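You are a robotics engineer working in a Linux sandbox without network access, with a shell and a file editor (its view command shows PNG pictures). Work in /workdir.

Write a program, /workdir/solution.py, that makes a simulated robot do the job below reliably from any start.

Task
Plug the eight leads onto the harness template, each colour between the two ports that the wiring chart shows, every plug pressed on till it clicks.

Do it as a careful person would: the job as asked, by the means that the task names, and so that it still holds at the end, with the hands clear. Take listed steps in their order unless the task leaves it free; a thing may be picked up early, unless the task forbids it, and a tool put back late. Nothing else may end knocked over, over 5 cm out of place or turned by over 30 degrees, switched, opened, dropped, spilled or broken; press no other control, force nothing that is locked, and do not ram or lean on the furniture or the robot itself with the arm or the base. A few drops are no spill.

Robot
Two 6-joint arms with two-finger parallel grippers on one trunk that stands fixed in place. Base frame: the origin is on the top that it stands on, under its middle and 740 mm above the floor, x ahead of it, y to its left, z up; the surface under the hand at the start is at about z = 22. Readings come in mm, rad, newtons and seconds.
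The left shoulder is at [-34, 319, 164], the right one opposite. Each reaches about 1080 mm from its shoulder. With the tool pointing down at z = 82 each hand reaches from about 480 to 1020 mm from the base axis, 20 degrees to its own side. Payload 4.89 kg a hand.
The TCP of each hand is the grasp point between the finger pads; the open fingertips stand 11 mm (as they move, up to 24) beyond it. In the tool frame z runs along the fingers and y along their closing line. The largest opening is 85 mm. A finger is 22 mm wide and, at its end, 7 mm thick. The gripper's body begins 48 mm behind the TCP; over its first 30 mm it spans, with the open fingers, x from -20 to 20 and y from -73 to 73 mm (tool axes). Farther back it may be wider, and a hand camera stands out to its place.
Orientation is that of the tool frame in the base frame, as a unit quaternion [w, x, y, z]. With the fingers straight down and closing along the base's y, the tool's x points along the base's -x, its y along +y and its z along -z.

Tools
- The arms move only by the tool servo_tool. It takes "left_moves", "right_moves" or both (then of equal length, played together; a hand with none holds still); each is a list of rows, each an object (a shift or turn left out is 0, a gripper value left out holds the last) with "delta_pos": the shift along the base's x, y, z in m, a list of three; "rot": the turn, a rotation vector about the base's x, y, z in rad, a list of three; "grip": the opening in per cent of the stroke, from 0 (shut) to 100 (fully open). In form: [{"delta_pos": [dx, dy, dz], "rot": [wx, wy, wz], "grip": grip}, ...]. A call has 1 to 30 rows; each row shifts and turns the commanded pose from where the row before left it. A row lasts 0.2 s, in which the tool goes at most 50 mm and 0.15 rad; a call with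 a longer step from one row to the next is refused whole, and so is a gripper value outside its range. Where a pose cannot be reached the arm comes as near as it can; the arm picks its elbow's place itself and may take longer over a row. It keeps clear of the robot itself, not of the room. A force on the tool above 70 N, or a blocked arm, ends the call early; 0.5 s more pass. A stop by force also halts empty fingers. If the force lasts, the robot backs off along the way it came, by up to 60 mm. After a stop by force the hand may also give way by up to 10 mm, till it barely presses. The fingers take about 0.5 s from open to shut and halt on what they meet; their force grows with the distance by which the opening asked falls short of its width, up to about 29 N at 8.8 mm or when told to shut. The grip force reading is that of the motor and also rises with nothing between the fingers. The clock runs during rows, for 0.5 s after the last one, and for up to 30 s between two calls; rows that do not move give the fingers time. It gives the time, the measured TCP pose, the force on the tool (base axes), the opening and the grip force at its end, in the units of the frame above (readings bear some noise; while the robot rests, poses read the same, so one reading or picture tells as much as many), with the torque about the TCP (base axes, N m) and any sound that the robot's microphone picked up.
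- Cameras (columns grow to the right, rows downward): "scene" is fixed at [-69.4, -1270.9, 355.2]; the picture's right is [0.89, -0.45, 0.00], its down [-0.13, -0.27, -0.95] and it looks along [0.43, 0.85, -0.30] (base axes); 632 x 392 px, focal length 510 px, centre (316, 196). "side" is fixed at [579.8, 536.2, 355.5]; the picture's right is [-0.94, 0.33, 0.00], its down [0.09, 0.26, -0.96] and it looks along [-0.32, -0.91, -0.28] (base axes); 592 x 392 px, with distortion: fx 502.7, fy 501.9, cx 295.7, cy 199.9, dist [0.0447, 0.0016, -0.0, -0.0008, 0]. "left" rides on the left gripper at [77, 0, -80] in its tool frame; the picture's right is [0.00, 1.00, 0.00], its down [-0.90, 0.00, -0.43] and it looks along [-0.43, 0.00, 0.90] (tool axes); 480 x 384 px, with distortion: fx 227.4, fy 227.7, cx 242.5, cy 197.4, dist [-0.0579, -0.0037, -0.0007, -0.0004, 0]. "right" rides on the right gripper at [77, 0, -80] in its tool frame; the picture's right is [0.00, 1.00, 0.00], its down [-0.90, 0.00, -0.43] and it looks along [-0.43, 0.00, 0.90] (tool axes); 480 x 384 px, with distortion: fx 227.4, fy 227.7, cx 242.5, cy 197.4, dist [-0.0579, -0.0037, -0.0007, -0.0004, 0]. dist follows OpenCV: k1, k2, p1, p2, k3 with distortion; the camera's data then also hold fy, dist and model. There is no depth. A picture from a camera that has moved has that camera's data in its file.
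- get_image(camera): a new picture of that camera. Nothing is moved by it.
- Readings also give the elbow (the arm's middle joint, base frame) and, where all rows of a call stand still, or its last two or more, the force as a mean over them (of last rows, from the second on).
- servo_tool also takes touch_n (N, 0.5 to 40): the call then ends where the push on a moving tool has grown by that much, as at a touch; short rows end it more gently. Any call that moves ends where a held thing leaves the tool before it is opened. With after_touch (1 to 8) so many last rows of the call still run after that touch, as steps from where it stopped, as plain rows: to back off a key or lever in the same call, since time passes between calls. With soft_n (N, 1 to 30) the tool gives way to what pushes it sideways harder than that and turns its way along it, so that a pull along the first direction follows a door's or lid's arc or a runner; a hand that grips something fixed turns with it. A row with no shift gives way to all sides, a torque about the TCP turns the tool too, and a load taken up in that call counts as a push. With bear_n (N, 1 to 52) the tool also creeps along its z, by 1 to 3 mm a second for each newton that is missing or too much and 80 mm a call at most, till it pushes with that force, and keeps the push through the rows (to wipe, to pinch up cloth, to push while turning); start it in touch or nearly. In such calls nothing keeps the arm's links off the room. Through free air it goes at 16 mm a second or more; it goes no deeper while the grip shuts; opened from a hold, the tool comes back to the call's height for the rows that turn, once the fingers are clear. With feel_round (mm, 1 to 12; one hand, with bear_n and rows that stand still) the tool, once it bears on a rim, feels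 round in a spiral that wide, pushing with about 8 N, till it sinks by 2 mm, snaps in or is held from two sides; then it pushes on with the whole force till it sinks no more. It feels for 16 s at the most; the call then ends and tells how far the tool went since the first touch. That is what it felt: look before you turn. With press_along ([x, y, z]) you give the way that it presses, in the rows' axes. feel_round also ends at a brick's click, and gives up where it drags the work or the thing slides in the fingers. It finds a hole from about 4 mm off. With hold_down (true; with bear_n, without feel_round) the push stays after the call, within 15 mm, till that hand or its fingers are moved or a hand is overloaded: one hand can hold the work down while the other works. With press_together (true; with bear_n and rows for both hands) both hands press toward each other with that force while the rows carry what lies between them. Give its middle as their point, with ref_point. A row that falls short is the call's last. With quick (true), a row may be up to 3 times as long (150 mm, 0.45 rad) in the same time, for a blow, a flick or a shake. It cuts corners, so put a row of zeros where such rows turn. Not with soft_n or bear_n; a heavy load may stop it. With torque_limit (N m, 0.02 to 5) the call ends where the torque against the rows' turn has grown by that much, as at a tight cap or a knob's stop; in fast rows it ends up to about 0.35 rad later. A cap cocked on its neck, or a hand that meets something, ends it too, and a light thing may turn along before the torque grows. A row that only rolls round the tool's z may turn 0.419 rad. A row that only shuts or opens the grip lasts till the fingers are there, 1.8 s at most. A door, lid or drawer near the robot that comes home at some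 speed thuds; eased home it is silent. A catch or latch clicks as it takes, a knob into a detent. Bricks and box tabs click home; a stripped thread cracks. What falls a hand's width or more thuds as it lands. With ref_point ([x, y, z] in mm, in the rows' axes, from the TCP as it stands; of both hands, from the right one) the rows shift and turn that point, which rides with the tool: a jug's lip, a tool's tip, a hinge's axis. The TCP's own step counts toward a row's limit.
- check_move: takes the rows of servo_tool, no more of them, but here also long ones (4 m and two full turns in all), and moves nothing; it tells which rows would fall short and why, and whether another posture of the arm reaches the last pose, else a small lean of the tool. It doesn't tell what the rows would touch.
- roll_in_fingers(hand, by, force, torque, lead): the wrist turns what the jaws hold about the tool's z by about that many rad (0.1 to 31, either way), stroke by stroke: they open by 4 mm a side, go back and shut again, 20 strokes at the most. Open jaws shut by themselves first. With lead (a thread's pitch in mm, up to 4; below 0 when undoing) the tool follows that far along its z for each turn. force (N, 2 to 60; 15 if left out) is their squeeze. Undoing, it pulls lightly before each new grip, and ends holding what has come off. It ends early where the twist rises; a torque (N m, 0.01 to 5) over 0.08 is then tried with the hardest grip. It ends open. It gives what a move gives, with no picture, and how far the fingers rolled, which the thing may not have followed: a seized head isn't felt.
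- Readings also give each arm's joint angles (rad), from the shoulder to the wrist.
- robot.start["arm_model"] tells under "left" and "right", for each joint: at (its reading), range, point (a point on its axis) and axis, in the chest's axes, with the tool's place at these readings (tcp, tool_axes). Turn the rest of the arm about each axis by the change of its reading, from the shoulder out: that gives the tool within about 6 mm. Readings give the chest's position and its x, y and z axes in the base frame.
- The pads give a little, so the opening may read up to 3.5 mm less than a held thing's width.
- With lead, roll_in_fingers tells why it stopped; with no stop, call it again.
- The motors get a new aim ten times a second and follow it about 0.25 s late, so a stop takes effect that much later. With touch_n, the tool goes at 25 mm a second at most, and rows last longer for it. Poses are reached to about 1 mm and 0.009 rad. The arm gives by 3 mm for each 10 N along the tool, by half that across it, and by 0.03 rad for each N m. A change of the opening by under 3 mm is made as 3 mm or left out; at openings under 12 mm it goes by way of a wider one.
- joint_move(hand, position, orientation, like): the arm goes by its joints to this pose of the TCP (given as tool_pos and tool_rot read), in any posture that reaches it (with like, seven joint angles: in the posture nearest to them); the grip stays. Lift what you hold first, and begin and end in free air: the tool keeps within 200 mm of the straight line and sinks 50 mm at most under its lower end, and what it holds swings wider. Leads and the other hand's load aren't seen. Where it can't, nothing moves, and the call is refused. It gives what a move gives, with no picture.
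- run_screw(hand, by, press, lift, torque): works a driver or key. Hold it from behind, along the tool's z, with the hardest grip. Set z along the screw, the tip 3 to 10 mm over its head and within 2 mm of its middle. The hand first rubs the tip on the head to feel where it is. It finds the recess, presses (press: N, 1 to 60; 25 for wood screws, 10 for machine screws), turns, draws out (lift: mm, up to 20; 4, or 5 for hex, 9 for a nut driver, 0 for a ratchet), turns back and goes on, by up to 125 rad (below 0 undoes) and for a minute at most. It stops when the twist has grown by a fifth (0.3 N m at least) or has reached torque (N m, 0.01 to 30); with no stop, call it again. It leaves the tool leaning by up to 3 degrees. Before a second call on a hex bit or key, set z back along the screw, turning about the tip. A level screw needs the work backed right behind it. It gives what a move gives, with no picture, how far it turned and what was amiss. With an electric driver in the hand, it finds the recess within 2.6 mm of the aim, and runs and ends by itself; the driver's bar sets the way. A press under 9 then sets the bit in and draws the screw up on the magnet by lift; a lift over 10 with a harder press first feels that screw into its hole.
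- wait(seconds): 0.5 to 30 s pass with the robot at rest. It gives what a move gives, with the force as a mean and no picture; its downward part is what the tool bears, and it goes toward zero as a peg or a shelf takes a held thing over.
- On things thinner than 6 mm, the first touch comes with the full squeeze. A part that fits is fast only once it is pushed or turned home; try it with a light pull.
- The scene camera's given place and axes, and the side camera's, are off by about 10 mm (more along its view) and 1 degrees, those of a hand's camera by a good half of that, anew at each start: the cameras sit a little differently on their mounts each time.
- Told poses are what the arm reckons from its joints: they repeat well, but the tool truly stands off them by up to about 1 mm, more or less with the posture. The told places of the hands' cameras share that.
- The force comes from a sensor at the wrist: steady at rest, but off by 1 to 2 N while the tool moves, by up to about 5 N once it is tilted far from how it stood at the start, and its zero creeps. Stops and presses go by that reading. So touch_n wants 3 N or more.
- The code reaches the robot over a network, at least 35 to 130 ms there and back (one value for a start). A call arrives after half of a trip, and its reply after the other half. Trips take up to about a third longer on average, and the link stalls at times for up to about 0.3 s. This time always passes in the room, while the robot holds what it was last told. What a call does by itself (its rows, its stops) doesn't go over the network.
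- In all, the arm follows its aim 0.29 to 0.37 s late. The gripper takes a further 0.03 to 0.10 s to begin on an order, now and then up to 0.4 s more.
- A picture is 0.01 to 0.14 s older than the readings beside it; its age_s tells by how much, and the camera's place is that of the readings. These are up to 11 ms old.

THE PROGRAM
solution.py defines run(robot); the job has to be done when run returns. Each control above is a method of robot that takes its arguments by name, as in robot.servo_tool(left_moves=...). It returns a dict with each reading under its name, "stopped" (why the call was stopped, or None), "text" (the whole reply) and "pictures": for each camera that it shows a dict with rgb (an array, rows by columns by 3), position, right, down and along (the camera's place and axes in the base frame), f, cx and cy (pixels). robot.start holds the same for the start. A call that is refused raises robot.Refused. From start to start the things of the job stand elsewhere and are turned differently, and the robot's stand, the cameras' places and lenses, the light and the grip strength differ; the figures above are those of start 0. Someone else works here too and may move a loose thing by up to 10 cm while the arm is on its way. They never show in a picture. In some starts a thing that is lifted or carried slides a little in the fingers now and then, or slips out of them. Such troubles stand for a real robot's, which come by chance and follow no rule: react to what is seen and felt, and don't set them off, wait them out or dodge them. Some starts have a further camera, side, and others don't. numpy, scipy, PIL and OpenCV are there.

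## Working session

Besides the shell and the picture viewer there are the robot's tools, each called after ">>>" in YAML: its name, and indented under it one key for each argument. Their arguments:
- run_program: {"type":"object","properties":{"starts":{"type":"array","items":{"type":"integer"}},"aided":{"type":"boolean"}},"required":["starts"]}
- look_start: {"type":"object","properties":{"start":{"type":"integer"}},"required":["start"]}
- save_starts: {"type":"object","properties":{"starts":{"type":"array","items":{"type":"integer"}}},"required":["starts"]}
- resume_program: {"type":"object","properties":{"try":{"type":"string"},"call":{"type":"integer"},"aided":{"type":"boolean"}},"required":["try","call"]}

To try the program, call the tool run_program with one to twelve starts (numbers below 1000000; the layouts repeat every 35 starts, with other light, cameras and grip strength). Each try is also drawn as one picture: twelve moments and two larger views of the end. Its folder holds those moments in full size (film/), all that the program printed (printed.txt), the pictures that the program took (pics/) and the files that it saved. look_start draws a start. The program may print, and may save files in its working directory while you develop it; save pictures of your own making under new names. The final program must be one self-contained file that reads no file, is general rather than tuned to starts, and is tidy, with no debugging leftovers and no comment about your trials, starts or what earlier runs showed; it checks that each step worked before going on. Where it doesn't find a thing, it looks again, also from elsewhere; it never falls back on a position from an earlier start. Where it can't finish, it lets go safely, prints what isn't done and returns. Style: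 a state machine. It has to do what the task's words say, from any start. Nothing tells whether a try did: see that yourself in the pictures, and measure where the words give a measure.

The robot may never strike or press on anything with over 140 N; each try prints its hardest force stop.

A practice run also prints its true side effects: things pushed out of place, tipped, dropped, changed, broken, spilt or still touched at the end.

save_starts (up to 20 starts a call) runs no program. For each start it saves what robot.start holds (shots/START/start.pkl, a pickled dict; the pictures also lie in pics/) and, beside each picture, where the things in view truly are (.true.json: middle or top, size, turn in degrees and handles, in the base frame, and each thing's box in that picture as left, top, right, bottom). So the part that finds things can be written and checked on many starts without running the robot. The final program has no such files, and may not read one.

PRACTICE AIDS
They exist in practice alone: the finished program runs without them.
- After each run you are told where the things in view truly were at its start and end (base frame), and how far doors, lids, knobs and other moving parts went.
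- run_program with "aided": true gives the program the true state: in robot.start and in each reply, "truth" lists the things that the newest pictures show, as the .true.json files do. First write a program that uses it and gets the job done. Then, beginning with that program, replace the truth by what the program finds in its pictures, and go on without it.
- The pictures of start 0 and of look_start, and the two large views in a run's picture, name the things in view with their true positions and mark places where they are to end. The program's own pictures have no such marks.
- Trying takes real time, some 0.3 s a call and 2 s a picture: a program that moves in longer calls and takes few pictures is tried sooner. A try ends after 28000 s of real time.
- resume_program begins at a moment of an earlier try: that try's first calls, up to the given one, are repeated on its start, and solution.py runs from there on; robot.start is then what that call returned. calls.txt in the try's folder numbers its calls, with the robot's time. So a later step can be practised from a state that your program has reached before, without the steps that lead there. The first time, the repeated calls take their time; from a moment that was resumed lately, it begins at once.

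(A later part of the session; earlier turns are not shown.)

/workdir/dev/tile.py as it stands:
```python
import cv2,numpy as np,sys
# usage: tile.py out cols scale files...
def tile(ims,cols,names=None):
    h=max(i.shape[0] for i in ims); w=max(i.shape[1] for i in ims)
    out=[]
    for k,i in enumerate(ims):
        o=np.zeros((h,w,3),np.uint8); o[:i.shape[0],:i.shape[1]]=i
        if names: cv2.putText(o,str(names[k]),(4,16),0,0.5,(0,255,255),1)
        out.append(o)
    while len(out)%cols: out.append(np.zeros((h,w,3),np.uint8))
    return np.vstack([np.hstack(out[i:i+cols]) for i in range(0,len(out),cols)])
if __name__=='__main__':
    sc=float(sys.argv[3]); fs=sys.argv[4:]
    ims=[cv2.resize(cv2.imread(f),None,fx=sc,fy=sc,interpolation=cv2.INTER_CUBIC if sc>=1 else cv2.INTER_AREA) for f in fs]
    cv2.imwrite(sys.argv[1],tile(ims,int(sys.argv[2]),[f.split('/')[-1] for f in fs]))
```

```bash
cd /workdir/dev/parts; cat p5_look.py
```

```text
# ---------------------------------------------------------------- looking about

class Eyes:
    """Finds the template, the chart and the plugs, and keeps the room's maps up to date."""

    def __init__(self, hand):
        self.hand, self.room = hand, hand.room
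        self.board = self.chart = self.wiring = None
        self.balance = np.ones(3, np.float32)
        shape = self.room.grid.shape[:2]
        self.bench, self.bare = np.zeros(shape, bool), np.zeros(shape, bool)
        self.cords = {colour: np.zeros(shape, bool) for colour in COLOURS}
        self.loose = {colour: [] for colour in COLOURS}
        self.stations, self.references = [], []

    def look_from(self, pose, lowest=70.0):
        self.hand.travel(pose, opening=STROKE, lowest=lowest, rest=1)
        return self.hand.look()

    def vantage(self, targets, eyes, spread=25.0):
        """The pose, quickest to reach, that puts the camera at one of these places with the targets in view."""
        hand, targets, eyes = self.hand, np.atleast_2d(targets), np.atleast_2d(eyes)
        bearing = hand.arm.bearing(targets.mean(0))
        turns = np.array(list(itertools.product(np.r_[hand.pose[3], bearing + np.arange(-150, 151, 15)],
                                                (-25, -12, 0, 6, 12, 25, 38, 50))))
        poses = np.hstack([np.repeat(eyes, len(turns), 0), np.tile(turns, (len(eyes), 1))])
        axes = tool_axes(poses)
        x, y, z = np.einsum("tni,nij->jtn", targets[:, None] - poses[:, :3], axes)
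        depth, high = 0.9 * z - 0.43 * x, 0.9 * x + 0.43 * z
        poses[:, :3] -= axes @ CAMERA
        seen = (high - spread > -0.05 * depth) & (high + spread < 0.75 * depth) & (abs(y) + spread < 0.95 * depth)
        poses = poses[seen.all(0) & (poses[:, 2] > 30)]
        effort = np.linalg.norm(poses[:, :3] - hand.pose[:3], axis=1) + 5 * np.hypot(*(poses - hand.pose)[:, 3:].T)
        effort += 0.8 * abs(poses[:, 3] - bearing) + 2 * abs(poses[:, 4] - 15)
        clear = hand.margin(poses, STROKE) > 12 if len(poses) else np.zeros(0, bool)
        return poses[clear][effort[clear].argmin()] if clear.any() else None

    def find_board(self):
        """Finds the template, and from several views of it how the camera sits on the hand."""
        hand = self.hand
        for x, y in ((380, -390), (380, -200), (380, -600), (480, -390), (330, -390)):
            first = self.look_from([x, y, 250, 0, 10], lowest=250)
            rough = spot_board(first)
            if rough is not None:
                break
        else:
            raise Stuck("the template is not in sight")
        self.room.put_board(rough)
        self.room.planes = [chart_solid(np.r_[on_board(rough, [OUTLINE[1] + 5, 0, 0])[:2], rough[3]])]
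        pictures = [first.picture]
        for x, y, z, yaw, pitch in ((45, 0, 125, 0, 12), (10, -40, 85, 80, 5), (30, 0, 70, 0, 38), (10, 60, 85, -95, 5),
                                    (20, 40, 110, -150, -10)):
            pose = np.r_[on_board(rough, [x, y, z]), yaw + rough[3], pitch]
            if hand.margin(pose, STROKE)[0] > 8:
                pictures.append(self.look_from(pose).picture)
        fits = [fit_board(pictures, lambda x: (x[:4], x[4:]), np.r_[shifted(rough, first.axes @ shift), shift, 0, 0, 0],
                          lambda x: np.r_[x[4:7] / 20, (x[2] - BOARD_TOP) * 0.5], (12, 9, 7, 5, 3, 2, 1.5))
                for shift in itertools.product((-9, 0, 9), (-9, 0, 9), (0,))]
        x, share = max(fits, key=lambda fit: fit[1])
        if share < 0.4:
            raise Stuck("the template's edges do not fit")
        self.board, hand.mount = x[:4], x[4:]
        self.room.put_board(self.board)
        around = box_grid((-200, 100, -260, 260), 4.0)
        outside = ~in_box(around, np.array(OUTLINE) * 1.15)
        around = on_board(self.board, around) * [1, 1, 0]
        views = [View(p, hand.mount) for p in pictures]
        tone = np.median(np.vstack([v.sample(around)[outside & v.shows(around)] for v in views]), 0)
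        self.balance = (WOOD / tone).astype(np.float32)

    def board_views(self):
        """Views of the template's four quarters, from the same poses each time."""
        if not self.stations:
            for x, y in ((60, -93), (-60, -93), (-60, 93), (60, 93)):
                middle = on_board(self.board, [x, y, 0])
                pose = self.vantage(middle, [middle + (dx, 0, 210) for dx in (0, -15)], spread=72)
                self.stations += [] if pose is None else [pose]
                self.hand.travel(self.stations[-1], opening=STROKE, lowest=110)
        return [self.look_from(pose, lowest=110) for pose in self.stations]

    def find_wiring(self):
        near = np.r_[on_board(self.board, [OUTLINE[1] + 40, 0, 0])[:2], self.board[3]]
        views = []
        for x, y, z, yaw, pitch in ((90, 0, 250, -175, 25), (80, 60, 220, -165, 25), (80, -60, 220, -180, 25),
                                    (40, 0, 280, -175, 30)):
            pose = np.r_[on_board(self.board, [x, y, z]), yaw + self.board[3], pitch]
            if self.hand.margin(pose, STROKE)[0] > 10:
                views.append(self.look_from(pose))
                reading = read_chart(views, self.balance, near)
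                if reading:
                    self.chart, self.wiring = reading
                    behind = level(self.board[3])
                    self.room.planes = [chart_solid(self.chart), [(-behind, -behind @ self.chart - CHART_DEPTH)]]
                    return
        raise Stuck("the chart cannot be read")

    def hidden(self, view, points):
        """Whether the template or the chart stands between the camera and points beside the template."""
        rise = (view.eye - points) / (view.eye[2] - points[..., 2:])
        covered = np.zeros(points.shape[:-1], bool)
        for name in ("board", "parts"):
            top = self.room.layers[name][0]
            covered |= (self.room.beside(name, points + rise * (top - points[..., 2:])) < 1) & (points[..., 2] < top)
        return covered

    def scan(self, views):
        """Takes in from these views where the bench is bare, and where cords and loose plugs lie."""
        room, sightings = self.room, []
        nearest = np.full(self.bench.shape, np.inf)
        for view in views:
            corners = room.cells(view.eye + np.outer((-1.2, 1.2), (1, 1, 0)) * view.eye[2])
            part = tuple(slice(*ends) for ends in corners)
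            flat = room.grid[part] + UP * 2
            rgb = cv2.GaussianBlur(view.rgb * self.balance, (0, 0), 0.6)
            ground = ground_of(rgb, 60 * view.focal[0] / view.eye[2])
            tint, shade = chroma(rgb), rgb[..., 0] / ground[..., 0]
            wood = (abs(tint[..., 0] + 4) < 25) & (abs(tint[..., 1]) < 11) & (shade > 0.74) & (shade < 1.3)
            wood &= rgb[..., 0] > 0.35 * np.percentile(rgb[:200, :, 0], 70)
            likes = np.dstack([likeness(rgb, ground, colour) for colour in COLOURS] + [wood]).astype(np.float32)
            tinted = (view.sample(flat, rgb / ground) - 1) @ unit(CORD_TINTS).T
            away = np.linalg.norm((flat - view.eye)[..., :2], axis=-1) / view.eye[2]
            seen = view.shows(flat) & (away < 1.15) & ~self.hidden(view, flat)
            low, high = view.sample(flat, likes), view.sample(flat + UP * 9, likes)
            wood, best = np.zeros_like(self.bench), seen & (away < nearest[part])
            wood[part] = (low[..., -1] > 0.6) & seen
            self.bench |= wood
            nearest[part][best], self.bare[part][best] = away[best], wood[part][best]
            for k, colour in enumerate(COLOURS):
                self.cords[colour][part][best] = ((tinted.argmax(-1) == k) & (tinted[..., k] > 0.22))[best]
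                blobs = self.blobs(view, rgb, colour, flat[0, 0] + UP * 9, high[..., k] > 0.5, wood)
                sightings += [(doubt, colour, place) for doubt, place in blobs]
        for colour in COLOURS:
            kept = [p for p in self.loose[colour] if nearest[room.cells(p)] > 0.8]
            rivals = [p for other in HUES for p in self.loose[other] if colour not in HUES]
            for _, _, place in sorted((s for s in sightings if s[1] == colour), key=lambda s: s[0]):
                if all(np.linalg.norm((place - p)[:2]) > gap for ps, gap in ((kept, 15), (rivals, 12)) for p in ps):
                    kept.append(place)
            self.loose[colour] = kept

    def blobs(self, view, rgb, colour, corner, mask, wood):
        """(doubt, place) of each plug-sized blob with bench around it, in a map that begins at that corner."""
        room, found = self.room, []
        count, _, stats, centres = cv2.connectedComponentsWithStats(
            cv2.morphologyEx(mask.astype(np.uint8), cv2.MORPH_OPEN, disc(3)))
        for stat, centre in zip(stats[1:], centres[1:]):
            place = corner + np.r_[centre[::-1], 0] * room.STEP
            away = np.linalg.norm((place - view.eye)[:2]) / view.eye[2]
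            ring = place + level(np.arange(0, 360, 10.0)) * 22
            around = wood[room.cells(ring)].sum() / max((room.beside("board", ring) > 8).sum(), 12)
            if not (100 < stat[cv2.CC_STAT_AREA] * room.STEP ** 2 < 600 and stat[2:4].max() * room.STEP < 36
                    and away < 1.1 and around > 0.4 and view.shows(place + (ring - place) * 0.6).all()
                    and min(room.beside("board", place) - 2, room.beside("clutter", place) - 4) > 0):
                continue
            tone = np.median(view.sample((place + (ring - place) * 0.15)[None], rgb)[0], 0)
            alike = np.linalg.norm(view.sample(ring[None], rgb)[0] - tone, axis=1) < 0.2 * np.linalg.norm(tone)
            if alike.mean() < 0.2 and could_be(tone, colour):
                found.append((away + 1 - around + 2 * alike.mean(), place))
        return found

    def survey(self):
        """Looks over the bench all round the template."""
        views = []
        for x, y in ((195, 325), (45, 315), (-105, 315), (10, 0), (-105, -315), (45, -315), (195, -335)):
            spot = on_board(self.board, [x, y, 0]) * [1, 1, 0]
            poses = [np.r_[spot + [dx, 0, 150], 0, pitch] for dx, pitch in ((0, 15), (30, 25), (60, 35))]
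            views += [self.look_from(p, lowest=150) for p in [p for p in poses if self.hand.margin(p, STROKE)[0] > 10][:1]]
        room = self.room
        room.put("clutter", 50.0, np.zeros_like(self.bench))
        self.scan(views)
        top = cv2.morphologyEx(self.bench.astype(np.uint8), cv2.MORPH_OPEN, disc(16))
        past_edge = room.grid[..., 1] < np.percentile(room.grid[top > 0][:, 1], 1)
        room.put("edge", -100.0, past_edge)
        clutter = ~self.bench & ~past_edge & (room.layers["board"][1] > 30)
        clutter = cv2.morphologyEx(clutter.astype(np.uint8), cv2.MORPH_OPEN, disc(11))
        room.put("clutter", 50.0, clutter > 0)
        for places in self.loose.values():
            places[:] = [p for p in places if room.beside("clutter", p) > 6]

    def glance(self, places, spread=55.0):
        """Looks down on these places of the bench from as near as shows them all; gives the view, or None."""
        middle = np.mean(places, 0) * [1, 1, 0]
        for height, aside in ((200, 0), (230, 0), (230, 40), (270, 40), (320, 80)):
            pose = self.vantage(places, middle + UP * height + aside * level(np.arange(0, 360, 45.0)), spread)
            if pose is not None:
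                view = self.look_from(pose, lowest=100)
                self.scan([view])
                return view
        return None

    def wholeness(self, view, colour):
        """Near 1 if the cord runs unbroken from plug to plug, much less if another lies across it."""
        ends, step = np.array(self.loose[colour][:2]), 0.6
        low, high = ends.min(0) - 110, ends.max(0) + 110
        grid = box_grid((low[0], high[0], low[1], high[1]), step) + UP * 2
        rgb = cv2.GaussianBlur(view.sample(grid, view.rgb.astype(np.float32)) * self.balance, (0, 0), 0.8)
        others = [c for c in COLOURS if c != colour
                  and (c == "black" or any(in_box(p, (low[0] - 150, high[0] + 150, low[1], high[1])) for p in self.loose[c]))]
        share = cord_share(rgb / ground_of(rgb, 90) - 1, colour, others or ["white"])
        share[~view.shows(grid)] = 0
        unseen = self.hidden(view, grid) | (self.room.beside("board", grid) < 8)
        ridge = (share > 0.35) & (share >= cv2.dilate(share, disc(1))) & ~unseen
        plugs = [np.linalg.norm(grid - view.at_height(view.project(p), 2.0), axis=-1) < 9 for p in ends]
        for floor in np.arange(1.4, 0.1, -0.05):
            _, parts = cv2.connectedComponents(((share > floor) | unseen | plugs[0] | plugs[1]).astype(np.uint8))
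            if plugs[0].any() and set(parts[plugs[0]]) & set(parts[plugs[1]]):
                on_cord = ridge & np.isin(parts, parts[plugs[0]])
                return floor / np.median(share[on_cord]) if on_cord.any() else 1.0
        return 0.0

    def cord_toward(self, colour, place):
        """A point of the cord a hand's width from the plug at that place, or None."""
        _, parts = cv2.connectedComponents(cv2.dilate(self.cords[colour].astype(np.uint8), disc(2)))
        away = np.linalg.norm((self.room.grid - place)[..., :2], axis=-1)
        own = np.isin(parts, parts[self.cords[colour] & (away < 16)]) & (away > 45) & (away < 65)
        return np.median(self.room.grid[own], 0) if own.any() else None

    def bare_without(self, colour):
        def around(mask, cells):
            return cv2.dilate(mask.astype(np.uint8), disc(cells)) > 0
        others = np.any([self.cords[c] for c in COLOURS if c not in (colour, "black")], 0)
        open_bench = (self.room.layers["clutter"][1] > 10) & (self.room.layers["board"][1] > 10)
        return self.bare | around(self.cords[colour], 8) & ~around(others, 1) & open_bench

    def lifted(self, colour):
        """Takes a lead off the maps of the bench."""
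        self.bare, self.loose[colour] = self.bare_without(colour), []
        self.cords[colour][:] = False

    def elbow_room(self, colour):
        """For each cell, how far the bench is bare around it once that lead is gone."""
        taken = ~self.bare_without(colour)
        return self.room.distances(cv2.morphologyEx(taken.astype(np.uint8), cv2.MORPH_OPEN, disc(1)) > 0)

    def examine(self, colour, place, floor=0.0):
        """Looks at a plug from three sides and gives how it lies, or None if there is none."""
        views, first = [], heading(self.hand.pose[:3] - place)
        for third in range(3):
            eyes = np.array([place + r * (level(first + 120.0 * third + a) * np.sin(t) + UP * np.cos(t))
                             for a in (0, -25, 25) for t in np.radians((36, 27)) for r in (150, 185)])
            ground = place * [1, 1, 0] + UP * (floor + 3)
            open_view = [self.room.gap(ground + unit(e - ground) * np.arange(8, 140, 6.0)[:, None], ("loose",)).min() > 6
                         for e in eyes]
            for choice in (eyes[open_view], place + (eyes - place) * [0.25, 0.25, 1.15]):
                pose = self.vantage(place, choice) if len(choice) else None
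                if pose is not None:
                    views.append(self.look_from(pose, lowest=min(pose[2], self.hand.pose[2])))
                    break
        return fit_plug(views, self.balance, place, colour, floor)
```

```bash
cd /workdir/dev/parts; cat p6_plan.py
```

```text
# ---------------------------------------------------------------- grasps

@dataclass
class Grasp:
    """A hold on a plug, and how the plug then sits in the hand."""
    pose: np.ndarray
    opening: float
    mouth: np.ndarray   # from the fingertips, in tool axes; of a loose hold, the point that is set on the bench
    pitch: float        # at which the held plug is upright; of a loose hold, at which it is put down
    stub: float         # the stub's heading from the yaw, at that pitch
    cost: float
    cover: float = 0.0  # the length of the body between the pads; 0 of a loose hold

    @property
    def firm(self):
        return self.cover >= 10.5

    def over(self, place, yaw):
        """The pose that holds the plug upright with its mouth at that place."""
        return np.r_[place - tool_axes([0, 0, 0, yaw, self.pitch]) @ self.mouth, yaw, self.pitch]

    def stub_at(self, poses):
        """The end of the held plug's stub, and its direction, at these poses."""
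        upright, axes = tool_axes([0, 0, 0, 0, self.pitch]), tool_axes(poses)
        way = axes @ (level(self.stub) @ upright)
        return poses[..., :3] + axes @ (self.mouth + STUB_HEIGHT * upright[2]) + STUB_REACH * way, way


def hold_across(plug, floor, yaw, pitch, shy=STUB_RADIUS + 0.2):
    """The grasp at that yaw and pitch whose pads cover most of the body, or None."""
    axes = tool_axes([0, 0, 0, yaw, pitch])
    axis, stub = plug.axis @ axes, plug.stub @ axes
    axis = unit(axis * [1, 0, 1])
    middles = np.stack(np.meshgrid(np.arange(-12, 12.1, 0.5), 0, np.arange(-12, 8.1, 0.5)), -1).reshape(-1, 3)
    corners = np.array([[-FINGER_HALF_WIDTH, 0, 0], [FINGER_HALF_WIDTH, 0, 0]]) - middles[:, None]
    lying, in_the_way = plug.tilt > 60, abs(stub[1]) > 0.7
    fits = plug.middle[2] + (corners @ axes[2]).min(1) >= floor + (1.5 if lying else 4.5)
    fits &= BODY_MIDDLE + (corners @ axis).min(1) >= (1.0 if lying else 4.0)
    if in_the_way:
        root = axis * (STUB_HEIGHT - BODY_MIDDLE) - 3.7 * lying * axes[2]
        fits &= middles[:, 2] + root[2] >= shy
    line = middles[:, None] + axis * (np.arange(COLLAR_HEIGHT + 0.5, HEIGHT) - BODY_MIDDLE)[:, None]
    covered = ramp(np.minimum(-line[..., 2], FINGER_HALF_WIDTH - abs(line[..., 0])), 0, 3).sum(1)
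    covered = np.where(fits, covered - 0.01 * abs(middles[:, 0]), 0)
    if covered.max() < 2.5:
        return None
    middle = middles[covered.argmax()]
    upright = np.degrees(np.arctan2(axis[0], -axis[2]))
    stub = tool_axes([0, 0, 0, 0, upright]) @ stub
    askew = np.degrees(np.arcsin(min(abs(stub[1]), 1)))
    if not in_the_way:
        stub[1] = np.clip(stub[1], -0.45 * abs(stub[0]), 0.45 * abs(stub[0]))
    cost = (14 - covered.max()) / 5 + (upright / 30) ** 2 + (min(askew, 45) / 25) ** 2
    return Grasp(np.r_[plug.middle - axes @ middle, yaw, pitch], 30.0 + 6 * (askew > 30), middle - axis * BODY_MIDDLE,
                 upright, heading(stub), cost, covered.max())


def across_grasps(hand, plug, floor):
    """The grasps across a plug's body that the arm and the room allow, and from which it can be turned upright."""
    if plug.tilt < 25:
        yaws = heading(plug.stub) + np.array([0, -20, 20, -40, 40, -65, 65, 90])
        leans = (0, -15, 15, -30, 25, 35, 45)
    else:
        yaws, leans = heading(plug.axis) + np.array([0, -10, 10]), (-35, -30, -25, -15, 0, 15, 30, 45, 50, 55, 60)
    grasps = []
    for yaw, lean in itertools.product(hand.nearest_turn(plug.middle, np.r_[yaws, yaws + 180]), leans):
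        pitch = lean + np.degrees(np.arctan2(plug.axis @ level(yaw), plug.axis[2]))
        grasp = hold_across(plug, floor, yaw, pitch) if -41 < pitch < 66 else None
        if grasp:
            grasp.cost += (plug.axis @ level(yaw + 90) / 0.15) ** 2 * (plug.tilt >= 25)
            grasps.append(grasp)
    return with_room(hand, grasps)


def with_room(hand, grasps):
    """Those grasps that the hand can come down to, dearer where it is tight."""
    kept = []
    for grasp in grasps:
        for narrower in (0, 6):
            room = hand.margin([grasp.pose, shifted(grasp.pose, 40 * UP)], grasp.opening - narrower).min()
            if room > 0.5:
                grasp.opening -= narrower
                grasp.cost += narrower / 6 + 2 * ramp(room, 5, 0)
                kept.append(grasp)
                break
    return sorted(kept, key=lambda g: g.cost)


def loose_grasps(hand, plug, floor):
    """Grasps that will lift a plug though not turn it upright. One that stands on its head is put down tipped."""
    grasps, foot = [], np.r_[plug.middle[:2], floor]
    for turn, pitch in itertools.product(range(0, 360, 90 if 60 < plug.tilt < 120 else 20), (0, -20, 20, 35)):
        yaw = hand.nearest_turn(plug.middle, heading(plug.axis) + turn)
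        axes = tool_axes([0, 0, 0, yaw, pitch])
        for aside in (0, -6, 6):
            tip = foot + aside * level(yaw) + UP * (3.2 + 0.8 * FINGER_HALF_WIDTH * abs(np.sin(np.radians(pitch))))
            cost = 4 * (plug.stub @ axes[:, 1]) ** 2 + (pitch / 20) ** 2 + abs(aside) / 4
            grasps.append(Grasp(np.r_[tip, yaw, pitch], 36.0, (foot - tip) @ axes,
                                min(pitch + 55 * (plug.tilt > 120), 60), heading(plug.stub) - yaw, cost))
    return with_room(hand, grasps)


# ---------------------------------------------------------------- leads

@dataclass
class Lead:
    colour: str
    ports: dict                                  # name -> place of the pin's foot
    seated: dict = field(default_factory=dict)   # name -> heading of the plug's stub
    side: int = 1                                # the cord is to bow left (1) or right of the way between the ports
    buried: float = 0.0                          # above 0 once another cord was seen to lie across it
    moves: int = 0                               # how often its next plug was set aside
    setbacks: int = 0

    @property
    def span(self):
        first, second = self.ports.values()
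        return second - first

    @property
    def length(self):
        return np.linalg.norm(self.span) + SLACK

    @property
    def free_ports(self):
        return [name for name in self.ports if name not in self.seated]

    @property
    def anchor(self):
        return self.ports[next(iter(self.seated))] + UP * STUB_HEIGHT

    def headings(self, side):
        """The cord's heading all along it, if it bows to that side in an arc."""
        half = brentq(lambda a: np.sin(a) / a - np.linalg.norm(self.span) / self.length, 0.01, np.pi)
        return heading(self.span) + side * np.degrees(half) * np.linspace(1, -1, 40)

    def bow(self, side):
        return next(iter(self.ports.values())) + np.cumsum(level(self.headings(side)), 0) * self.length / 40

    def stub_wish(self, port):
        """The heading that the stub at that port should have for the cord to bow as planned."""
        first, *_, last = self.headings(0.85 * self.side)
        return first if port == next(iter(self.ports)) else last + 180

    def turn_wish(self, plug, port):
        """How far to turn the second plug on its way so that the cord gets no twist."""
        def bend(place, stub):
            chord = heading(place - self.anchor)
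            return wrap(chord - next(iter(self.seated.values()))) + wrap(stub + 180 - chord)
        return bend(self.ports[port], self.stub_wish(port)) - bend(plug.middle, heading(plug.stub))

    def slack(self, grasp, poses):
        """The length of cord to spare between the seated plug and the held one."""
        fixed = level(next(iter(self.seated.values())))
        end, held = grasp.stub_at(poses)
        chord = end - self.anchor - STUB_REACH * fixed
        bends = np.arccos(np.clip([unit(chord) @ fixed, -(unit(chord) * held).sum(-1)], -1, 1))
        return self.length - 2 * STUB_REACH - np.linalg.norm(chord, axis=-1) - 9 * (bends - np.sin(bends)).sum(0)


@dataclass
class Plan:
    """How one plug gets onto its pin, and where the lead's other plug is to rest till its turn."""
    grasp: Grasp
    port: str
    yaw: float
    cost: float
    spot: np.ndarray = None


def plan_seating(hand, lead, plug, grasps, port):
    """The best of these grasps for seating a plug at a port, with the yaw there, or None."""
    place, wish, best = lead.ports[port], lead.stub_wish(port), None
    astray = np.array([0, -12, 12, -25, 25, -40, 40, -55, 55, -75, 75, -100, 100, -130, 130, 180])
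    for grasp in grasps:
        if best and grasp.cost > best.cost:
            break
        yaws = hand.nearest_turn(place, wish + astray - grasp.stub)
        poses = [grasp.over(place + UP * height, yaw) for height in (2, HOVER, 110) for yaw in yaws]
        room = hand.margin(poses, RELEASE, skip=("pins",)).reshape(3, -1).min(0)
        costs = grasp.cost + np.minimum((astray / 35) ** 2, abs(astray) / 20) + 2 * ramp(room, 8, 0)
        if lead.seated:
            twist = abs(yaws - astray - grasp.pose[3] - lead.turn_wish(plug, port))
            costs += 4 * ramp(twist, 150, 300)
        costs[room < 1.5] = np.inf
        if costs.min() < (best.cost if best else np.inf):
            best = Plan(grasp, port, yaws[costs.argmin()], costs.min())
    return best


def spot_costs(hand, elbow_room, spots):
    """How ill suited these places on the bench are for putting a plug down and taking it up again."""
    room = hand.room
    from_base = np.linalg.norm((spots - hand.arm.shoulder)[..., :2], axis=-1)
    solid = room.gap(spots + UP * 20, skip=set(room.layers) - {"clutter"})
    return (5 * ramp(elbow_room[room.cells(spots)], 36, 0) ** 2 + 14 * ramp(room.beside("board", spots), 70, 0) ** 2
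            + 14 * ramp(solid, 110, 0) ** 2 + 14 * ramp(room.beside("edge", spots), 70, 0) ** 2
            + 8 * ramp(from_base, 340, 200) ** 2)


def resting_spot(hand, elbow_room, lead, port, wish):
    """Where the second plug is to rest, best in the wished heading from the first one's port; and its cost."""
    turns, shares = np.meshgrid(np.arange(-180, 180, 4.0), np.arange(0.55, 0.88, 0.04))
    ways = level(wish + turns)
    spots = lead.ports[port] * [1, 1, 0] + ways * shares[..., None] * lead.length
    costs = sum(spot_costs(hand, elbow_room, spots + ways * by) for by in (0, DRAG)) * 0.6
    costs += (turns / 70) ** 2 + 5 * (0.87 - shares)
    return spots[np.unravel_index(costs.argmin(), costs.shape)], costs.min()


def plan_setting(hand, elbow_room, lead, plug, grasp, near, cord):
    """The pose at which to put the held plug down near a place, with its stub toward a point of its cord, or None."""
    spots = (near * [1, 1, 0] + box_grid((-180, 181, -180, 181), 12.0)).reshape(-1, 3)
    costs = spot_costs(hand, elbow_room, spots) + np.linalg.norm((spots - near)[:, :2], axis=1) / 30
    if lead.seated:
        costs += 50 * ramp(np.linalg.norm(spots - lead.anchor, axis=1), lead.length - 30, lead.length + 20)
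    best = np.inf, None
    for index in np.argsort(costs)[[0, 1, 3, 6, 10, 16, 25, 40, 60]]:
        spot = spots[index]
        for turn in (0, -30, 30, -60, 60, -90, 90, -130, 130):
            yaw = hand.nearest_turn(spot, heading(cord - spot) + turn - grasp.stub)
            pose, cost = grasp.over(spot, yaw), costs[index] + (turn / 50) ** 2 + (abs(yaw - grasp.pose[3]) / 150) ** 2
            if cost >= best[0] or hand.margin([shifted(pose, UP * h) for h in (1, 45)], grasp.opening).min() < 3:
                continue
            if not grasp.cover:
                moved = Plug(spot + UP * RADIUS, spin(yaw - grasp.pose[3]) @ plug.axes)
                cost += 8 * (60 < plug.tilt < 120 and not across_grasps(hand, moved, 0.0))
            best = min(best, (cost, pose), key=lambda option: option[0])
    return best[1]


def plan_swing(hand, lead, grasp, hover):
    """A way for the second plug to its pin on which the cord is neither taut nor trailing."""
    share = np.linspace(0, 1, 15)[:, None]
    hump = np.minimum(1, 4 * np.minimum(share, 1 - share))
    outward = unit(((hand.pose + hover)[:3] / 2 - hand.arm.shoulder) * [1, 1, 0])
    heights = np.arange(max(hover[2], 65), 340, 4.0)
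    for out, lean, late in itertools.product((0, 35, 70, -35), (hover[4], 0, 20), (1, 2, 0.5)):
        way = hand.pose + (hover - hand.pose) * share
        way[:, :3] += hump * out * outward
        way[:, 3:4] = hand.pose[3] + (hover[3] - hand.pose[3]) * share ** late
        way[:, 4:] += hump * (lean - way[:, 4:])
        slack = lead.slack(grasp, (way * [1, 1, 0, 1, 1])[:, None] + heights[:, None] * [0, 0, 1, 0, 0])
        way[:, 2] = heights[np.maximum((slack > 22).sum(1) - 1, 0)]
        way = list(way[1:]) + [hover]
        poses = hand.steps([hand.pose] + way, 60, 25)[1:]
        if hand.margin(poses, RELEASE).min() > 1.5 and lead.slack(grasp, poses[4:]).min() > 0:
            return way
    raise Stuck("the cord allows no way to the port")
```

```bash
cd /workdir/dev/parts; cat p7_job.py
```

```text
# ---------------------------------------------------------------- the job

class State(Enum):
    MAKE_ROOM = auto()
    FIND_TEMPLATE = auto()
    READ_CHART = auto()
    SURVEY = auto()
    CHOOSE = auto()
    LOCATE = auto()
    PICK = auto()
    SET_ASIDE = auto()
    LAY_OUT = auto()
    BRING = auto()
    PLUG_IN = auto()
    PRESS = auto()
    RECOVER = auto()
    FINISH = auto()
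    DONE = auto()


class Job:
    """The state machine: each state is the method of its name, and gives the next state."""

    def __init__(self, robot):
        self.robot, self.hand = robot, Hand(robot)
        self.eyes, self.room = Eyes(self.hand), self.hand.room
        self.leads, self.lead = [], None
        self.plug = self.grasp = self.plan = None
        self.haven = None   # near where the held plug may be put down, and a point of its cord
        self.failed = None

    def run(self):
        state = State.MAKE_ROOM
        while state is not State.DONE:
            try:
                self.robot.note("==", state.name, self.lead and self.lead.colour)  #D
                state = getattr(self, state.name.lower())()
            except (Stuck, self.robot.Refused) as trouble:
                self.robot.note("!!", state.name, self.lead and self.lead.colour, str(trouble)[:150])  #D
                self.failed = state
                state = State.FINISH if state is State.RECOVER or not self.lead else State.RECOVER

    # -------------------------------------------------------- getting to know the bench

    def make_room(self):
        """Takes the left hand up and out of the right arm's way."""
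        shift = (PARKED - self.robot.start["left_tool_pos"]) / 1000
        count = int(np.linalg.norm(shift) / 0.048) + 1
        self.robot.servo_tool(left_moves=[{"delta_pos": list(shift / count)}] * count)
        return State.FIND_TEMPLATE

    def find_template(self):
        self.eyes.find_board()
        self.robot.keep("cal", (self.eyes.board, self.hand.mount, self.eyes.balance))  #D
        return State.READ_CHART

    def read_chart(self):
        self.eyes.find_wiring()
        for colour, names in self.eyes.wiring.items():
            self.leads.append(Lead(colour, {name: on_board(self.eyes.board, [*PORTS[name], DISC_TOP - BOARD_TOP])
                                            for name in names}))
        self.map_things()
        self.eyes.references = self.eyes.board_views()
        self.robot.keep("board", ("empty", self.robot.pics(len(self.eyes.stations))))  #D
        return State.SURVEY

    def survey(self):
        self.eyes.survey()
        e = self.eyes; self.robot.keep("survey", (e.bench.copy(), e.bare.copy(), dict(e.loose), self.room.layers["clutter"][1] < 0, e.chart))  #D
        for c in COLOURS:  #D
            if len(e.loose[c]) > 1 and e.glance(e.loose[c][:2]):  #D
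                self.robot.keep("whole", (c, self.robot.pics(1), {c: list(p) for c, p in e.loose.items()}, None))  #D
        return State.CHOOSE

    def map_things(self, but=None):
        """Puts the pins and the plugs into the room's maps, but for the plug at that place."""
        self.room.put_posts("pins", PIN_TOP, 3, [lead.ports[p] for lead in self.leads for p in lead.free_ports])
        self.room.put_posts("seated", DISC_TOP + HEIGHT, RADIUS,
                            [lead.ports[p] for lead in self.leads for p in lead.seated])
        self.room.put_posts("loose", HEIGHT, RADIUS + 2, [p for places in self.eyes.loose.values() for p in places
                                                          if but is None or np.linalg.norm((p - but)[:2]) > 9])

    # -------------------------------------------------------- what to take next

    def choose(self):
        """Goes on with a lead that is half done, else takes one that lies on top and can keep off the free pins."""
        options = []
        for lead in self.leads:
            if not lead.free_ports or lead.setbacks >= PATIENCE:
                continue
            pins = [other.ports[p] for other in self.leads if other is not lead for p in other.free_ports]
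            elbow_room = self.eyes.elbow_room(lead.colour)
            for lead.side in [lead.side] if lead.seated else [1, -1]:
                clear = np.linalg.norm(lead.bow(lead.side)[:, None] - np.array(pins + [UP * 1000]), axis=-1).min()
                rest = min(resting_spot(self.hand, elbow_room, lead, p, lead.stub_wish(p))[1] for p in lead.free_ports)
                cost = 12 * ramp(clear, 42, 0) + rest + 40 * lead.buried + 3 * lead.setbacks - 100 * len(lead.seated)
                options.append((cost, lead.side, lead))
        if not options:
            return State.FINISH
        _, side, self.lead = min(options, key=lambda option: option[0])
        self.lead.side = side
        self.robot.note("options", *[f"{o[2].colour}{o[1]:+d}:{o[0]:.1f}" for o in sorted(options, key=lambda o: o[0])[:6]])  #D
        return State.LOCATE

    def options_for(self, plug):
        """(cost, plug, grasp, plan) of the best thing to do with a plug; without a plan it is to be set aside."""
        hand, lead = self.hand, self.lead
        self.map_things(but=plug.middle)
        grasps = across_grasps(hand, plug, 0.0)
        firm = [grasp for grasp in grasps if grasp.firm or lead.moves >= 3]
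        plans = [plan for plan in (plan_seating(hand, lead, plug, firm, port) for port in lead.free_ports) if plan]
        if plans:
            for plan in plans if not lead.seated else ():
                plan.spot, cost = resting_spot(hand, self.eyes.elbow_room(lead.colour), lead, plan.port,
                                               plan.yaw + plan.grasp.stub)
                plan.cost += cost
            plan = min(plans, key=lambda plan: plan.cost)
            return [(plan.cost, plug, plan.grasp, plan)]
        return [(50 + grasp.cost + 50 * (not grasp.cover), plug, grasp, None)
                for grasp in (grasps or loose_grasps(hand, plug, 0.0))[:1]]

    def locate(self):
        """Finds the lead's loose plugs, looks closely at them and plans for the handiest."""
        lead, eyes, options = self.lead, self.eyes, []
        view = eyes.glance(eyes.loose[lead.colour][:2]) if eyes.loose[lead.colour] else None
        if view and len(eyes.loose[lead.colour]) > 1 and not lead.seated and not lead.buried:
            whole = eyes.wholeness(view, lead.colour)
            self.robot.keep("whole", (lead.colour, self.robot.pics(1), {c: list(p) for c, p in eyes.loose.items()}, whole)); self.robot.note("whole", whole)  #D
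            if whole < 0.55:
                lead.buried = 1.0 - whole
                return State.CHOOSE
        if not eyes.loose[lead.colour]:
            eyes.survey()
        self.map_things()
        places = [p for p in eyes.loose[lead.colour] if not lead.seated or np.linalg.norm(p - lead.anchor) < lead.length + 25]
        for place in sorted(places[:2], key=lambda p: -min(self.room.gap(p[None], ("loose",))[0], 60)) + places[2:]:
            plug = eyes.examine(lead.colour, place)
            self.robot.exam(lead.colour, place, plug)  #D
            eyes.loose[lead.colour] = [p for p in eyes.loose[lead.colour] if p is not place]
            if plug is not None and plug.match > 0.45:
                eyes.loose[lead.colour].append(plug.middle)
                options += self.options_for(plug)
                if any(plan and grasp.cost < 2.5 for _, _, grasp, plan in options):
                    break
        if not options:
            raise Stuck("no plug of that colour can be got at")
        _, self.plug, self.grasp, self.plan = min(options, key=lambda option: option[0])
        self.map_things(but=self.plug.middle)
        cord = eyes.cord_toward(lead.colour, self.plug.middle)
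        self.haven = self.plug.middle, self.plug.middle + 55 * level(heading(self.plug.stub)) if cord is None else cord
        self.robot.plan(self)  #D
        return State.PICK

    # -------------------------------------------------------- carrying a plug

    def check_hold(self):
        if self.hand.width < RADIUS:
            raise Stuck("the fingers are empty")

    def pull(self, *way):
        """Carries the plug gently along a way on which its cord may catch."""
        if self.hand.move(*way, touch_n=7):
            raise Stuck("the cord is caught")
        self.check_hold()

    def let_go(self, opening):
        self.hand.grip(opening)
        self.hand.move(shifted(self.hand.pose, 32 * UP), speed=60)

    def pick(self):
        hand, grasp, lead = self.hand, self.grasp, self.lead
        hand.travel(shifted(grasp.pose, 35 * UP), opening=grasp.opening, lowest=60, rest=2)
        if hand.move(grasp.pose, speed=25, touch_n=6) and hand.pose[2] > grasp.pose[2] + 2.5:
            raise Stuck("the fingers met something on their way down")
        hand.grip(0)
        self.check_hold()
        self.robot.snap("gripped", self)  #D
        if grasp.cover and abs(hand.width - 2 * RADIUS) > 1.5:
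            self.let_go(grasp.opening)
            raise Stuck("the plug lay askew in the fingers")
        self.eyes.loose[lead.colour] = [p for p in self.eyes.loose[lead.colour] if p is not self.plug.middle]
        inward = unit((self.haven[1] - hand.pose[:3]) * [1, 1, 0])
        self.pull(shifted(hand.pose, 12 * UP), shifted(hand.pose, 42 * UP + 6 * inward))
        if not self.plan:
            return State.SET_ASIDE
        return State.BRING if lead.seated else State.LAY_OUT

    def set_aside(self):
        """Puts the held plug down on the bench, upright if the hold allows, where it can be taken better."""
        hand, lead = self.hand, self.lead
        pose = plan_setting(hand, self.eyes.elbow_room(lead.colour), lead, self.plug, self.grasp, *self.haven)
        if pose is None:
            raise Stuck("there is no place to put the plug down")
        self.robot.note("setting", pose, "from", self.haven)  #D
        self.pull(*hand.route(shifted(pose, 25 * UP), RELEASE, lowest=45))
        hand.move(shifted(pose, -1.5 * UP), speed=15, touch_n=3)
        self.robot.note("set at", hand.pose[2] - pose[2])  #D
        self.robot.snap("set", self)  #D
        self.eyes.loose[lead.colour].append(self.mouth() * [1, 1, 0] + UP * BODY_MIDDLE)
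        self.let_go(self.grasp.opening)
        lead.moves += 1
        lead.setbacks += lead.moves > 4
        return State.CHOOSE

    def lay_out(self):
        """Lifts the whole lead, drags its other plug upright on the bench and brings the held one over its pin."""
        hand, grasp, plan, lead = self.hand, self.grasp, self.plan, self.lead
        port, length = lead.ports[plan.port], lead.length
        hover = grasp.over(port + UP * HOVER, plan.yaw)
        turn = wrap(heading(plan.spot - port) - plan.yaw - grasp.stub)
        for share, last in itertools.product((1, 0.8, 0.5, 0), (6, 5, 3)):
            yaw = plan.yaw + share * turn
            back = -level(yaw + grasp.stub)
            high, *way = [grasp.over(plan.spot + back * out + UP * height, yaw) for out, height in (
                (OVERHANG - DRAG, length + 60), (OVERHANG - DRAG, length - 18), (0.36 * length - DRAG, 0.93 * length - 12),
                (0.57 * length - 0.7 * DRAG, 0.82 * length - 9), (0.75 * length - 0.3 * DRAG, 0.66 * length - 6),
                (0.87 * length, 0.5 * length - 3))[:last]]
            way += [np.r_[hover[:2], max(0.4 * length, hover[2]), hover[3:]], hover]
            if hand.margin(hand.steps([high] + way, 100), RELEASE).min() > 1:
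                break
        else:
            raise Stuck("there is no room to lay the lead out")
        self.robot.note("layout", share, last, turn)  #D
        other = (self.eyes.loose[lead.colour] or [self.haven[1]])[0]
        peeled = np.r_[other[:2] + OVERHANG * unit((hand.pose[:3] - other)[:2]), high[2], hand.pose[3], grasp.pitch]
        midway = (hand.pose + peeled) / 2 + 0.3 * (peeled - hand.pose) * [-0.6, -0.6, 0, 0, 0]
        if hand.margin(hand.steps([hand.pose, midway, peeled], 100)[2:], RELEASE).min() > 2:
            self.pull(midway, peeled)
        else:
            self.pull(hand.route(high, RELEASE, lowest=high[2])[0])
        self.robot.snap("peeled", self)  #D
        self.eyes.lifted(lead.colour)
        for each in self.leads:
            each.buried = 0.0
        self.eyes.loose[lead.colour] = [plan.spot + UP * BODY_MIDDLE]
        self.haven = plan.spot + 0.3 * length * back, plan.spot
        hand.travel(high, lowest=high[2], speed=130, rest=4)
        self.check_hold()
        self.robot.snap("hanging", self)  #D
        hand.move(way[0], speed=50, rest=4)
        self.pull(*way[1:-2])
        self.robot.snap("dragged", self)  #D
        hand.move(*way[-2:], speed=50, rest=2)
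        return State.PLUG_IN

    def bring(self):
        """Swings the second plug over to its pin."""
        hover = self.grasp.over(self.lead.ports[self.plan.port] + UP * HOVER, self.plan.yaw)
        self.pull(*plan_swing(self.hand, self.lead, self.grasp, hover))
        self.hand.move(hover, rest=2)
        return State.PLUG_IN

    # -------------------------------------------------------- seating a plug

    def mouth(self):
        tip, axes = self.hand.measured()
        return tip + axes @ self.grasp.mouth

    def plug_in(self):
        """Feels the plug onto its pin and pushes as hard as the fingers hold."""
        hand, grasp, plan = self.hand, self.grasp, self.plan
        port, pin = self.lead.ports[plan.port], PIN_TOP - DISC_TOP
        self.robot.snap("hover", self)  #D
        hand.heard = ""
        push = float(np.clip(0.6 * hand.reply["right_grasp_force"], 10, 28)) if grasp.firm else 5.0
        for reach in (4, 7):
            self.check_hold()
            hand.move(grasp.over(port + UP * (pin + 4), plan.yaw), speed=25, touch_n=5)
            ended = hand.send([{}] * 3, bear_n=push, feel_round=reach, press_along=[0, 0, -1]) or ""
            self.robot.note("felt", (self.mouth() - port) @ spin(plan.yaw), hand.heard)  #D
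            self.check_hold()
            if "snap" in hand.heard or "sank" in ended and self.mouth()[2] < port[2] + pin - 1:
                self.robot.snap("felt", self)  #D
                self.let_go(RELEASE)
                return State.PRESS
            self.robot.snap("missed", self)  #D
            hand.move(shifted(hand.pose, 12 * UP), speed=25, rest=1)
        raise Stuck("the plug does not find its pin")

    def press(self):
        """Presses on the plug's top with the shut fingers, harder and harder, till it clicks."""
        hand, plan, lead = self.hand, self.plan, self.lead
        top = lead.ports[plan.port] + UP * HEIGHT
        if "snap" not in hand.heard:
            options = np.array([(*top, yaw, pitch) for pitch in (0, 15, -15, 25, -25, 35, -35, 45)
                                for yaw in np.r_[hand.pose[3], hand.arm.bearing(top) + np.arange(-160, 161, 20)]])
            options[:, :3] += tool_axes(options)[:, :, 0] * FINGER_HALF_WIDTH * np.sign(options[:, 4:])
            room = np.minimum(hand.margin(options, 0), hand.margin(options + [0, 0, 20, 0, 0], 0))
            pose = options[np.argmin(abs(options[:, 4]) + abs(options[:, 3] - hand.pose[3]) / 15 + 1000 * (room < 4))]
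            hand.travel(shifted(pose, 15 * UP), opening=0, rest=2)
            touched = hand.move(shifted(pose, -3 * UP), speed=12, touch_n=5)
            self.robot.note("top", hand.pose[2] - pose[2])  #D
            for push in (22, 32, 42, 52) if touched and hand.pose[2] < pose[2] + 7.2 else ():
                if "snap" not in hand.heard:
                    hand.send([{}] * 4, bear_n=push, press_along=[0, 0, -1])
            self.robot.note("pressed", hand.force, hand.measured()[0] - pose[:3], hand.heard)  #D
            hand.move(shifted(pose, 30 * UP), speed=60, rest=1)
        if "snap" not in hand.heard:
            raise Stuck("the plug did not click")
        lead.seated[plan.port], lead.moves = plan.yaw + self.grasp.stub, 0
        if not lead.free_ports:
            self.eyes.lifted(lead.colour)
            self.eyes.board_views(); self.robot.keep("board", (lead.colour, self.robot.pics(len(self.eyes.stations))))  #D
        self.map_things()
        return State.CHOOSE

    # -------------------------------------------------------- when something goes wrong, and at the end

    def recover(self):
        """Puts a plug that is still held down, else frees the hand."""
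        hand = self.hand
        self.lead.setbacks += 1
        self.robot.snap("trouble", self)  #D
        hand.follow()
        if hand.opening == 0 and hand.width > RADIUS and self.failed is not State.SET_ASIDE:
            return State.SET_ASIDE
        hand.grip(max(RELEASE, hand.width))
        hand.move(shifted(hand.pose, UP * max(100 - hand.pose[2], 10)), speed=60, rest=1)
        return State.CHOOSE

    def finish(self):
        self.hand.travel(np.r_[self.eyes.board[:3] + [20, 0, 170], 0, 15], opening=STROKE, lowest=120, rest=1)
        self.robot.snap("end", self)  #D
        missing = [f"{lead.colour} at {port}" for lead in self.leads for port in lead.free_ports]
        print(f"Not done: {', '.join(missing)}." if missing else "All eight leads are plugged on.")
        return State.DONE


def run(robot):
    Job(robot).run()
```

```bash
cd /workdir/runs; ls; for s in 17 2 12 13; do echo ==== $s; grep -n -B6 -A3 "fell short" 015_start$s/trace.txt | cut -c1-330 | head -24; done
```

```text
002_start1
003_start0
004_start0
005_start0
006_start0
007_start0
008_start0
009_start0
010_start0
010_start1
010_start11
010_start12
010_start14
010_start16
010_start17
010_start19
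010_start2
010_start4
010_start5
010_start7
011_start0
011_start4
011_start5
011_start7
012_start0
012_start12
012_start16
012_start3
012_start4
012_start6
013_start0
013_start11
013_start12
013_start14
013_start16
013_start17
013_start19
013_start2
013_start5
014_start0
014_start14
014_start7
015_start0
015_start12
015_start13
015_start17
015_start18
015_start2
015_start3
015_start7
==== 17
16-# == READ_CHART None
17-14 26.6 7  [401.6, -386.9, 295.2] F [-0.6, -1.5, 0.2] M [0.19, -0.07, 0.05] op 85.1 0.0  
18-15 pic
19-16 28.8 5  [308.4, -484.1, 138.3] F [0.1, -0.4, 0.8] M [0.06, 0.04, -0.01] op 85.1 0.0  
20-17 31.5 10  [238.5, -542.4, 144.8] F [-0.1, -0.1, 0.1] M [0.01, -0.01, -0.01] op 85.1 0.1  
21-18 32.9 6  [254.8, -466.0, 144.8] F [-0.7, 0.1, 0.2] M [-0.02, -0.1, -0.01] op 85.1 0.0  
22:# !! READ_CHART None the arm fell short
23-# == FINISH None
24-19 36.5 14  [348.7, -385.7, 216.1] F [-0.7, 0.7, 0.4] M [-0.1, -0.1, 0.04] op 85.1 0.2  
25-20 pic
==== 2
658-433 pic
659-# snap gripped 433
660-434 841.8 2 {'touch_n': 7} [323.2, -679.0, 72.9] F [-0.2, 0.9, -0.7] M [-0.09, -0.02, -0.04] op 15.9 33.8  
661-# == BRING orange
662-435 853.9 16 {'touch_n': 7} [295.8, -506.3, 259.4] F [0.0, 1.1, -0.8] M [-0.14, -0.01, -0.04] op 15.9 34.3  
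663-436 854.8 15 {'touch_n': 7} [295.6, -504.1, 258.8] F [-0.3, 0.7, 0.1] M [-0.06, -0.03, -0.02] op 15.9 33.9  
664:# !! BRING orange the arm fell short
665-# == RECOVER orange
666-437 pic
667-# snap trouble 437
--
694-454 pic
695-# snap gripped 454
696-455 887.4 2 {'touch_n': 7} [287.2, -654.4, 72.5] F [0.4, 2.1, -1.0] M [-0.27, 0.05, -0.09] op 15.9 34.4  
697-# == BRING orange
698-456 897.0 16 {'touch_n': 7} [279.9, -549.1, 243.1] F [0.8, -0.2, -0.5] M [0.05, 0.1, -0.02] op 15.9 33.8  
699-457 897.9 15 {'touch_n': 7} [280.0, -549.1, 243.0] F [0.9, 0.0, -0.3] M [0.03, 0.12, -0.02] op 15.9 33.4  
700:# !! BRING orange the arm fell short
701-# == RECOVER orange
702-458 pic
703-# snap trouble 458
--
730-475 pic
731-# snap gripped 475
==== 12
802-537 pic
803-# snap gripped 537
804-538 969.3 2 {'touch_n': 7} [276.2, -667.2, 73.3] F [-0.4, 1.2, -0.6] M [-0.12, -0.04, -0.05] op 16.0 34.7  
805-# == BRING orange
806-539 977.8 20 {'touch_n': 7} [272.2, -560.4, 227.0] F [0.7, 0.5, 0.8] M [-0.03, 0.13, -0.04] op 16.0 34.4  
807-540 978.7 19 {'touch_n': 7} [272.2, -560.4, 226.9] F [1.0, 0.6, 1.0] M [-0.03, 0.17, -0.04] op 16.0 34.2  
808:# !! BRING orange the arm fell short
809-# == RECOVER orange
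810-541 pic
811-# snap trouble 541
==== 13
860-572 1025.0 5  [302.9, -96.9, 81.1] F [-0.4, -0.7, -0.6] M [0.04, -0.04, -0.01] op 85.2 0.1  
861-573 pic
862-# exam purple [ 206.7 -117.2   11. ] [ 207.2 -116.3    8.8] t91 top170 stub-100/9 m0.92 [(120, 91), (256, 90), (272, 1)]
863-# plan purple grasp [ 206.8 -116.2   10.9  169.7   55.5] op 36.0 beta -35.0 stub 98.93 cost 6.75
864-# == PICK purple
865-574 1029.0 16  [205.9, -106.1, 64.5] F [1.7, -2.1, 1.1] M [0.23, 0.21, 0.13] op 36.4 0.0  
866:# !! PICK purple the arm fell short
867-# == RECOVER purple
868-575 pic
869-# snap trouble 575
--
881-584 1039.3 5  [212.2, -19.4, 81.0] F [0.0, -1.4, 0.1] M [0.18, -0.01, 0.03] op 84.8 0.1  
882-585 pic
883-# exam purple [ 206.4 -117.1   11. ] [ 206.7 -116.4    8.9] t90 top170 stub-100/7 m0.92 [(123, 90), (151, 94), (280, 91)]
884-# plan purple grasp [ 206.1 -116.3   10.6  169.6   55.4] op 36.0 beta -35.0 stub 96.75 cost 6.7
885-# == PICK purple
886-586 1041.9 9  [192.5, -86.3, 67.1] F [1.7, -1.6, 0.7] M [0.17, 0.2, 0.14] op 35.5 0.0  
887:# !! PICK purple the arm fell short
888-# == RECOVER purple
889-587 pic
890-# snap trouble 587
```

```bash
cd /workdir/runs; for s in 13 18 3 0 2 12; do echo ==== $s; grep -n "!!" 015_start$s/trace.txt | cut -c1-150 | head -40; done; cat /workdir/dev/snaps.py /workdir/dev/build.py /workdir/dev/ed.py
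```

```text
==== 13
133:# !! PICK white the plug lay askew in the fingers
156:# !! PICK white the fingers are empty
432:# !! PICK yellow the fingers are empty
866:# !! PICK purple the arm fell short
887:# !! PICK purple the arm fell short
==== 18
120:# !! PRESS blue the plug did not click
219:# !! LOCATE white no plug of that colour can be got at
242:# !! LOCATE white no plug of that colour can be got at
265:# !! LOCATE white no plug of that colour can be got at
288:# !! LOCATE white no plug of that colour can be got at
528:# !! LAY_OUT blue the cord is caught
676:# !! LAY_OUT blue the cord is caught
712:# !! LAY_OUT blue the cord is caught
719:# !! SET_ASIDE blue the cord is caught
908:# !! PICK purple the fingers are empty
931:# !! PICK purple the fingers are empty
==== 3
75:# !! PICK red the fingers met something on their way down
146:# !! PICK white the fingers met something on their way down
168:# !! PICK white the fingers met something on their way down
289:# !! LOCATE yellow no plug of that colour can be got at
312:# !! LOCATE yellow no plug of that colour can be got at
335:# !! LOCATE yellow no plug of that colour can be got at
358:# !! LOCATE yellow no plug of that colour can be got at
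770:# !! SET_ASIDE red there is no place to put the plug down
809:# !! SET_ASIDE red there is no place to put the plug down
839:# !! LOCATE red no plug of that colour can be got at
871:# !! LAY_OUT orange the rows must be a list of 1 to 30 entries
878:# !! SET_ASIDE orange the cord is caught
987:# !! SET_ASIDE black the cord is caught
1057:# !! SET_ASIDE black the cord is caught
1124:# !! BRING black the cord is caught
1204:# !! LOCATE orange no plug of that colour can be got at
1222:# !! LOCATE orange no plug of that colour can be got at
==== 0
140:# !! PICK blue the fingers are empty
287:# !! PICK white the fingers are empty
520:# !! PICK red the fingers are empty
559:# !! LAY_OUT yellow the rows must be a list of 1 to 30 entries
708:# !! PLUG_IN red the plug does not find its pin
750:# !! LAY_OUT yellow the cord is caught
855:# !! PICK red the plug lay askew in the fingers
881:# !! PICK red the cord is caught
1053:# !! LAY_OUT yellow the cord is caught
1103:# !! LAY_OUT yellow the cord is caught
==== 2
356:# !! PICK white the plug lay askew in the fingers
664:# !! BRING orange the arm fell short
700:# !! BRING orange the arm fell short
736:# !! BRING orange the arm fell short
1140:# !! SET_ASIDE yellow there is no place to put the plug down
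1163:# !! LOCATE yellow no plug of that colour can be got at
1186:# !! LOCATE yellow no plug of that colour can be got at
1209:# !! LOCATE yellow no plug of that colour can be got at
==== 12
336:# !! PICK blue the cord is caught
343:# !! SET_ASIDE blue the cord is caught
384:# !! SET_ASIDE blue the cord is caught
414:# !! LOCATE blue no plug of that colour can be got at
616:# !! BRING black the cord is caught
652:# !! SET_ASIDE black the cord is caught
808:# !! BRING orange the arm fell short
940:# !! PICK purple the fingers are empty
import sys,cv2,numpy as np
from harness import loadlog
from tile import tile
# usage: snaps.py run [tags] [colour] [crop]
run='../runs/'+sys.argv[1]; tags=sys.argv[2].split(',') if len(sys.argv)>2 and sys.argv[2]!='all' else None
cols=sys.argv[3].split(',') if len(sys.argv)>3 and sys.argv[3]!='all' else None
crop=len(sys.argv)>4
L,P=loadlog(run); ims=[]
for e in L:
    if e[0]=='snap':
        tag,c,n=e[2][:3]
        if tags and tag not in tags or cols and c not in cols: continue
        im=P[n]['rgb'][:,:,::-1].copy()
        if crop: im=cv2.resize(im[150:310,162:322],None,fx=1.6,fy=1.6,interpolation=cv2.INTER_CUBIC)
        cv2.putText(im,f'{n} {c} {tag}',(3,14),0,0.5,(0,255,255),1); ims.append(im)
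cv2.imwrite('a.png',tile(ims,6 if crop else 3)); print(len(ims))
import glob,sys
def source(): return ''.join(open(f).read() for f in sorted(glob.glob('/workdir/dev/parts/p*.py')))
if __name__=='__main__':
    open('/workdir/dev/core.py','w').write(source())
def sub(f,a,b):
    f='/workdir/dev/parts/'+f if not f.startswith('/') else f
    import glob
    f=glob.glob(f+'*')[0] if not f.endswith('.py') else f
    s=open(f).read(); assert s.count(a)==1,(f,a,s.count(a)); open(f,'w').write(s.replace(a,b))
```

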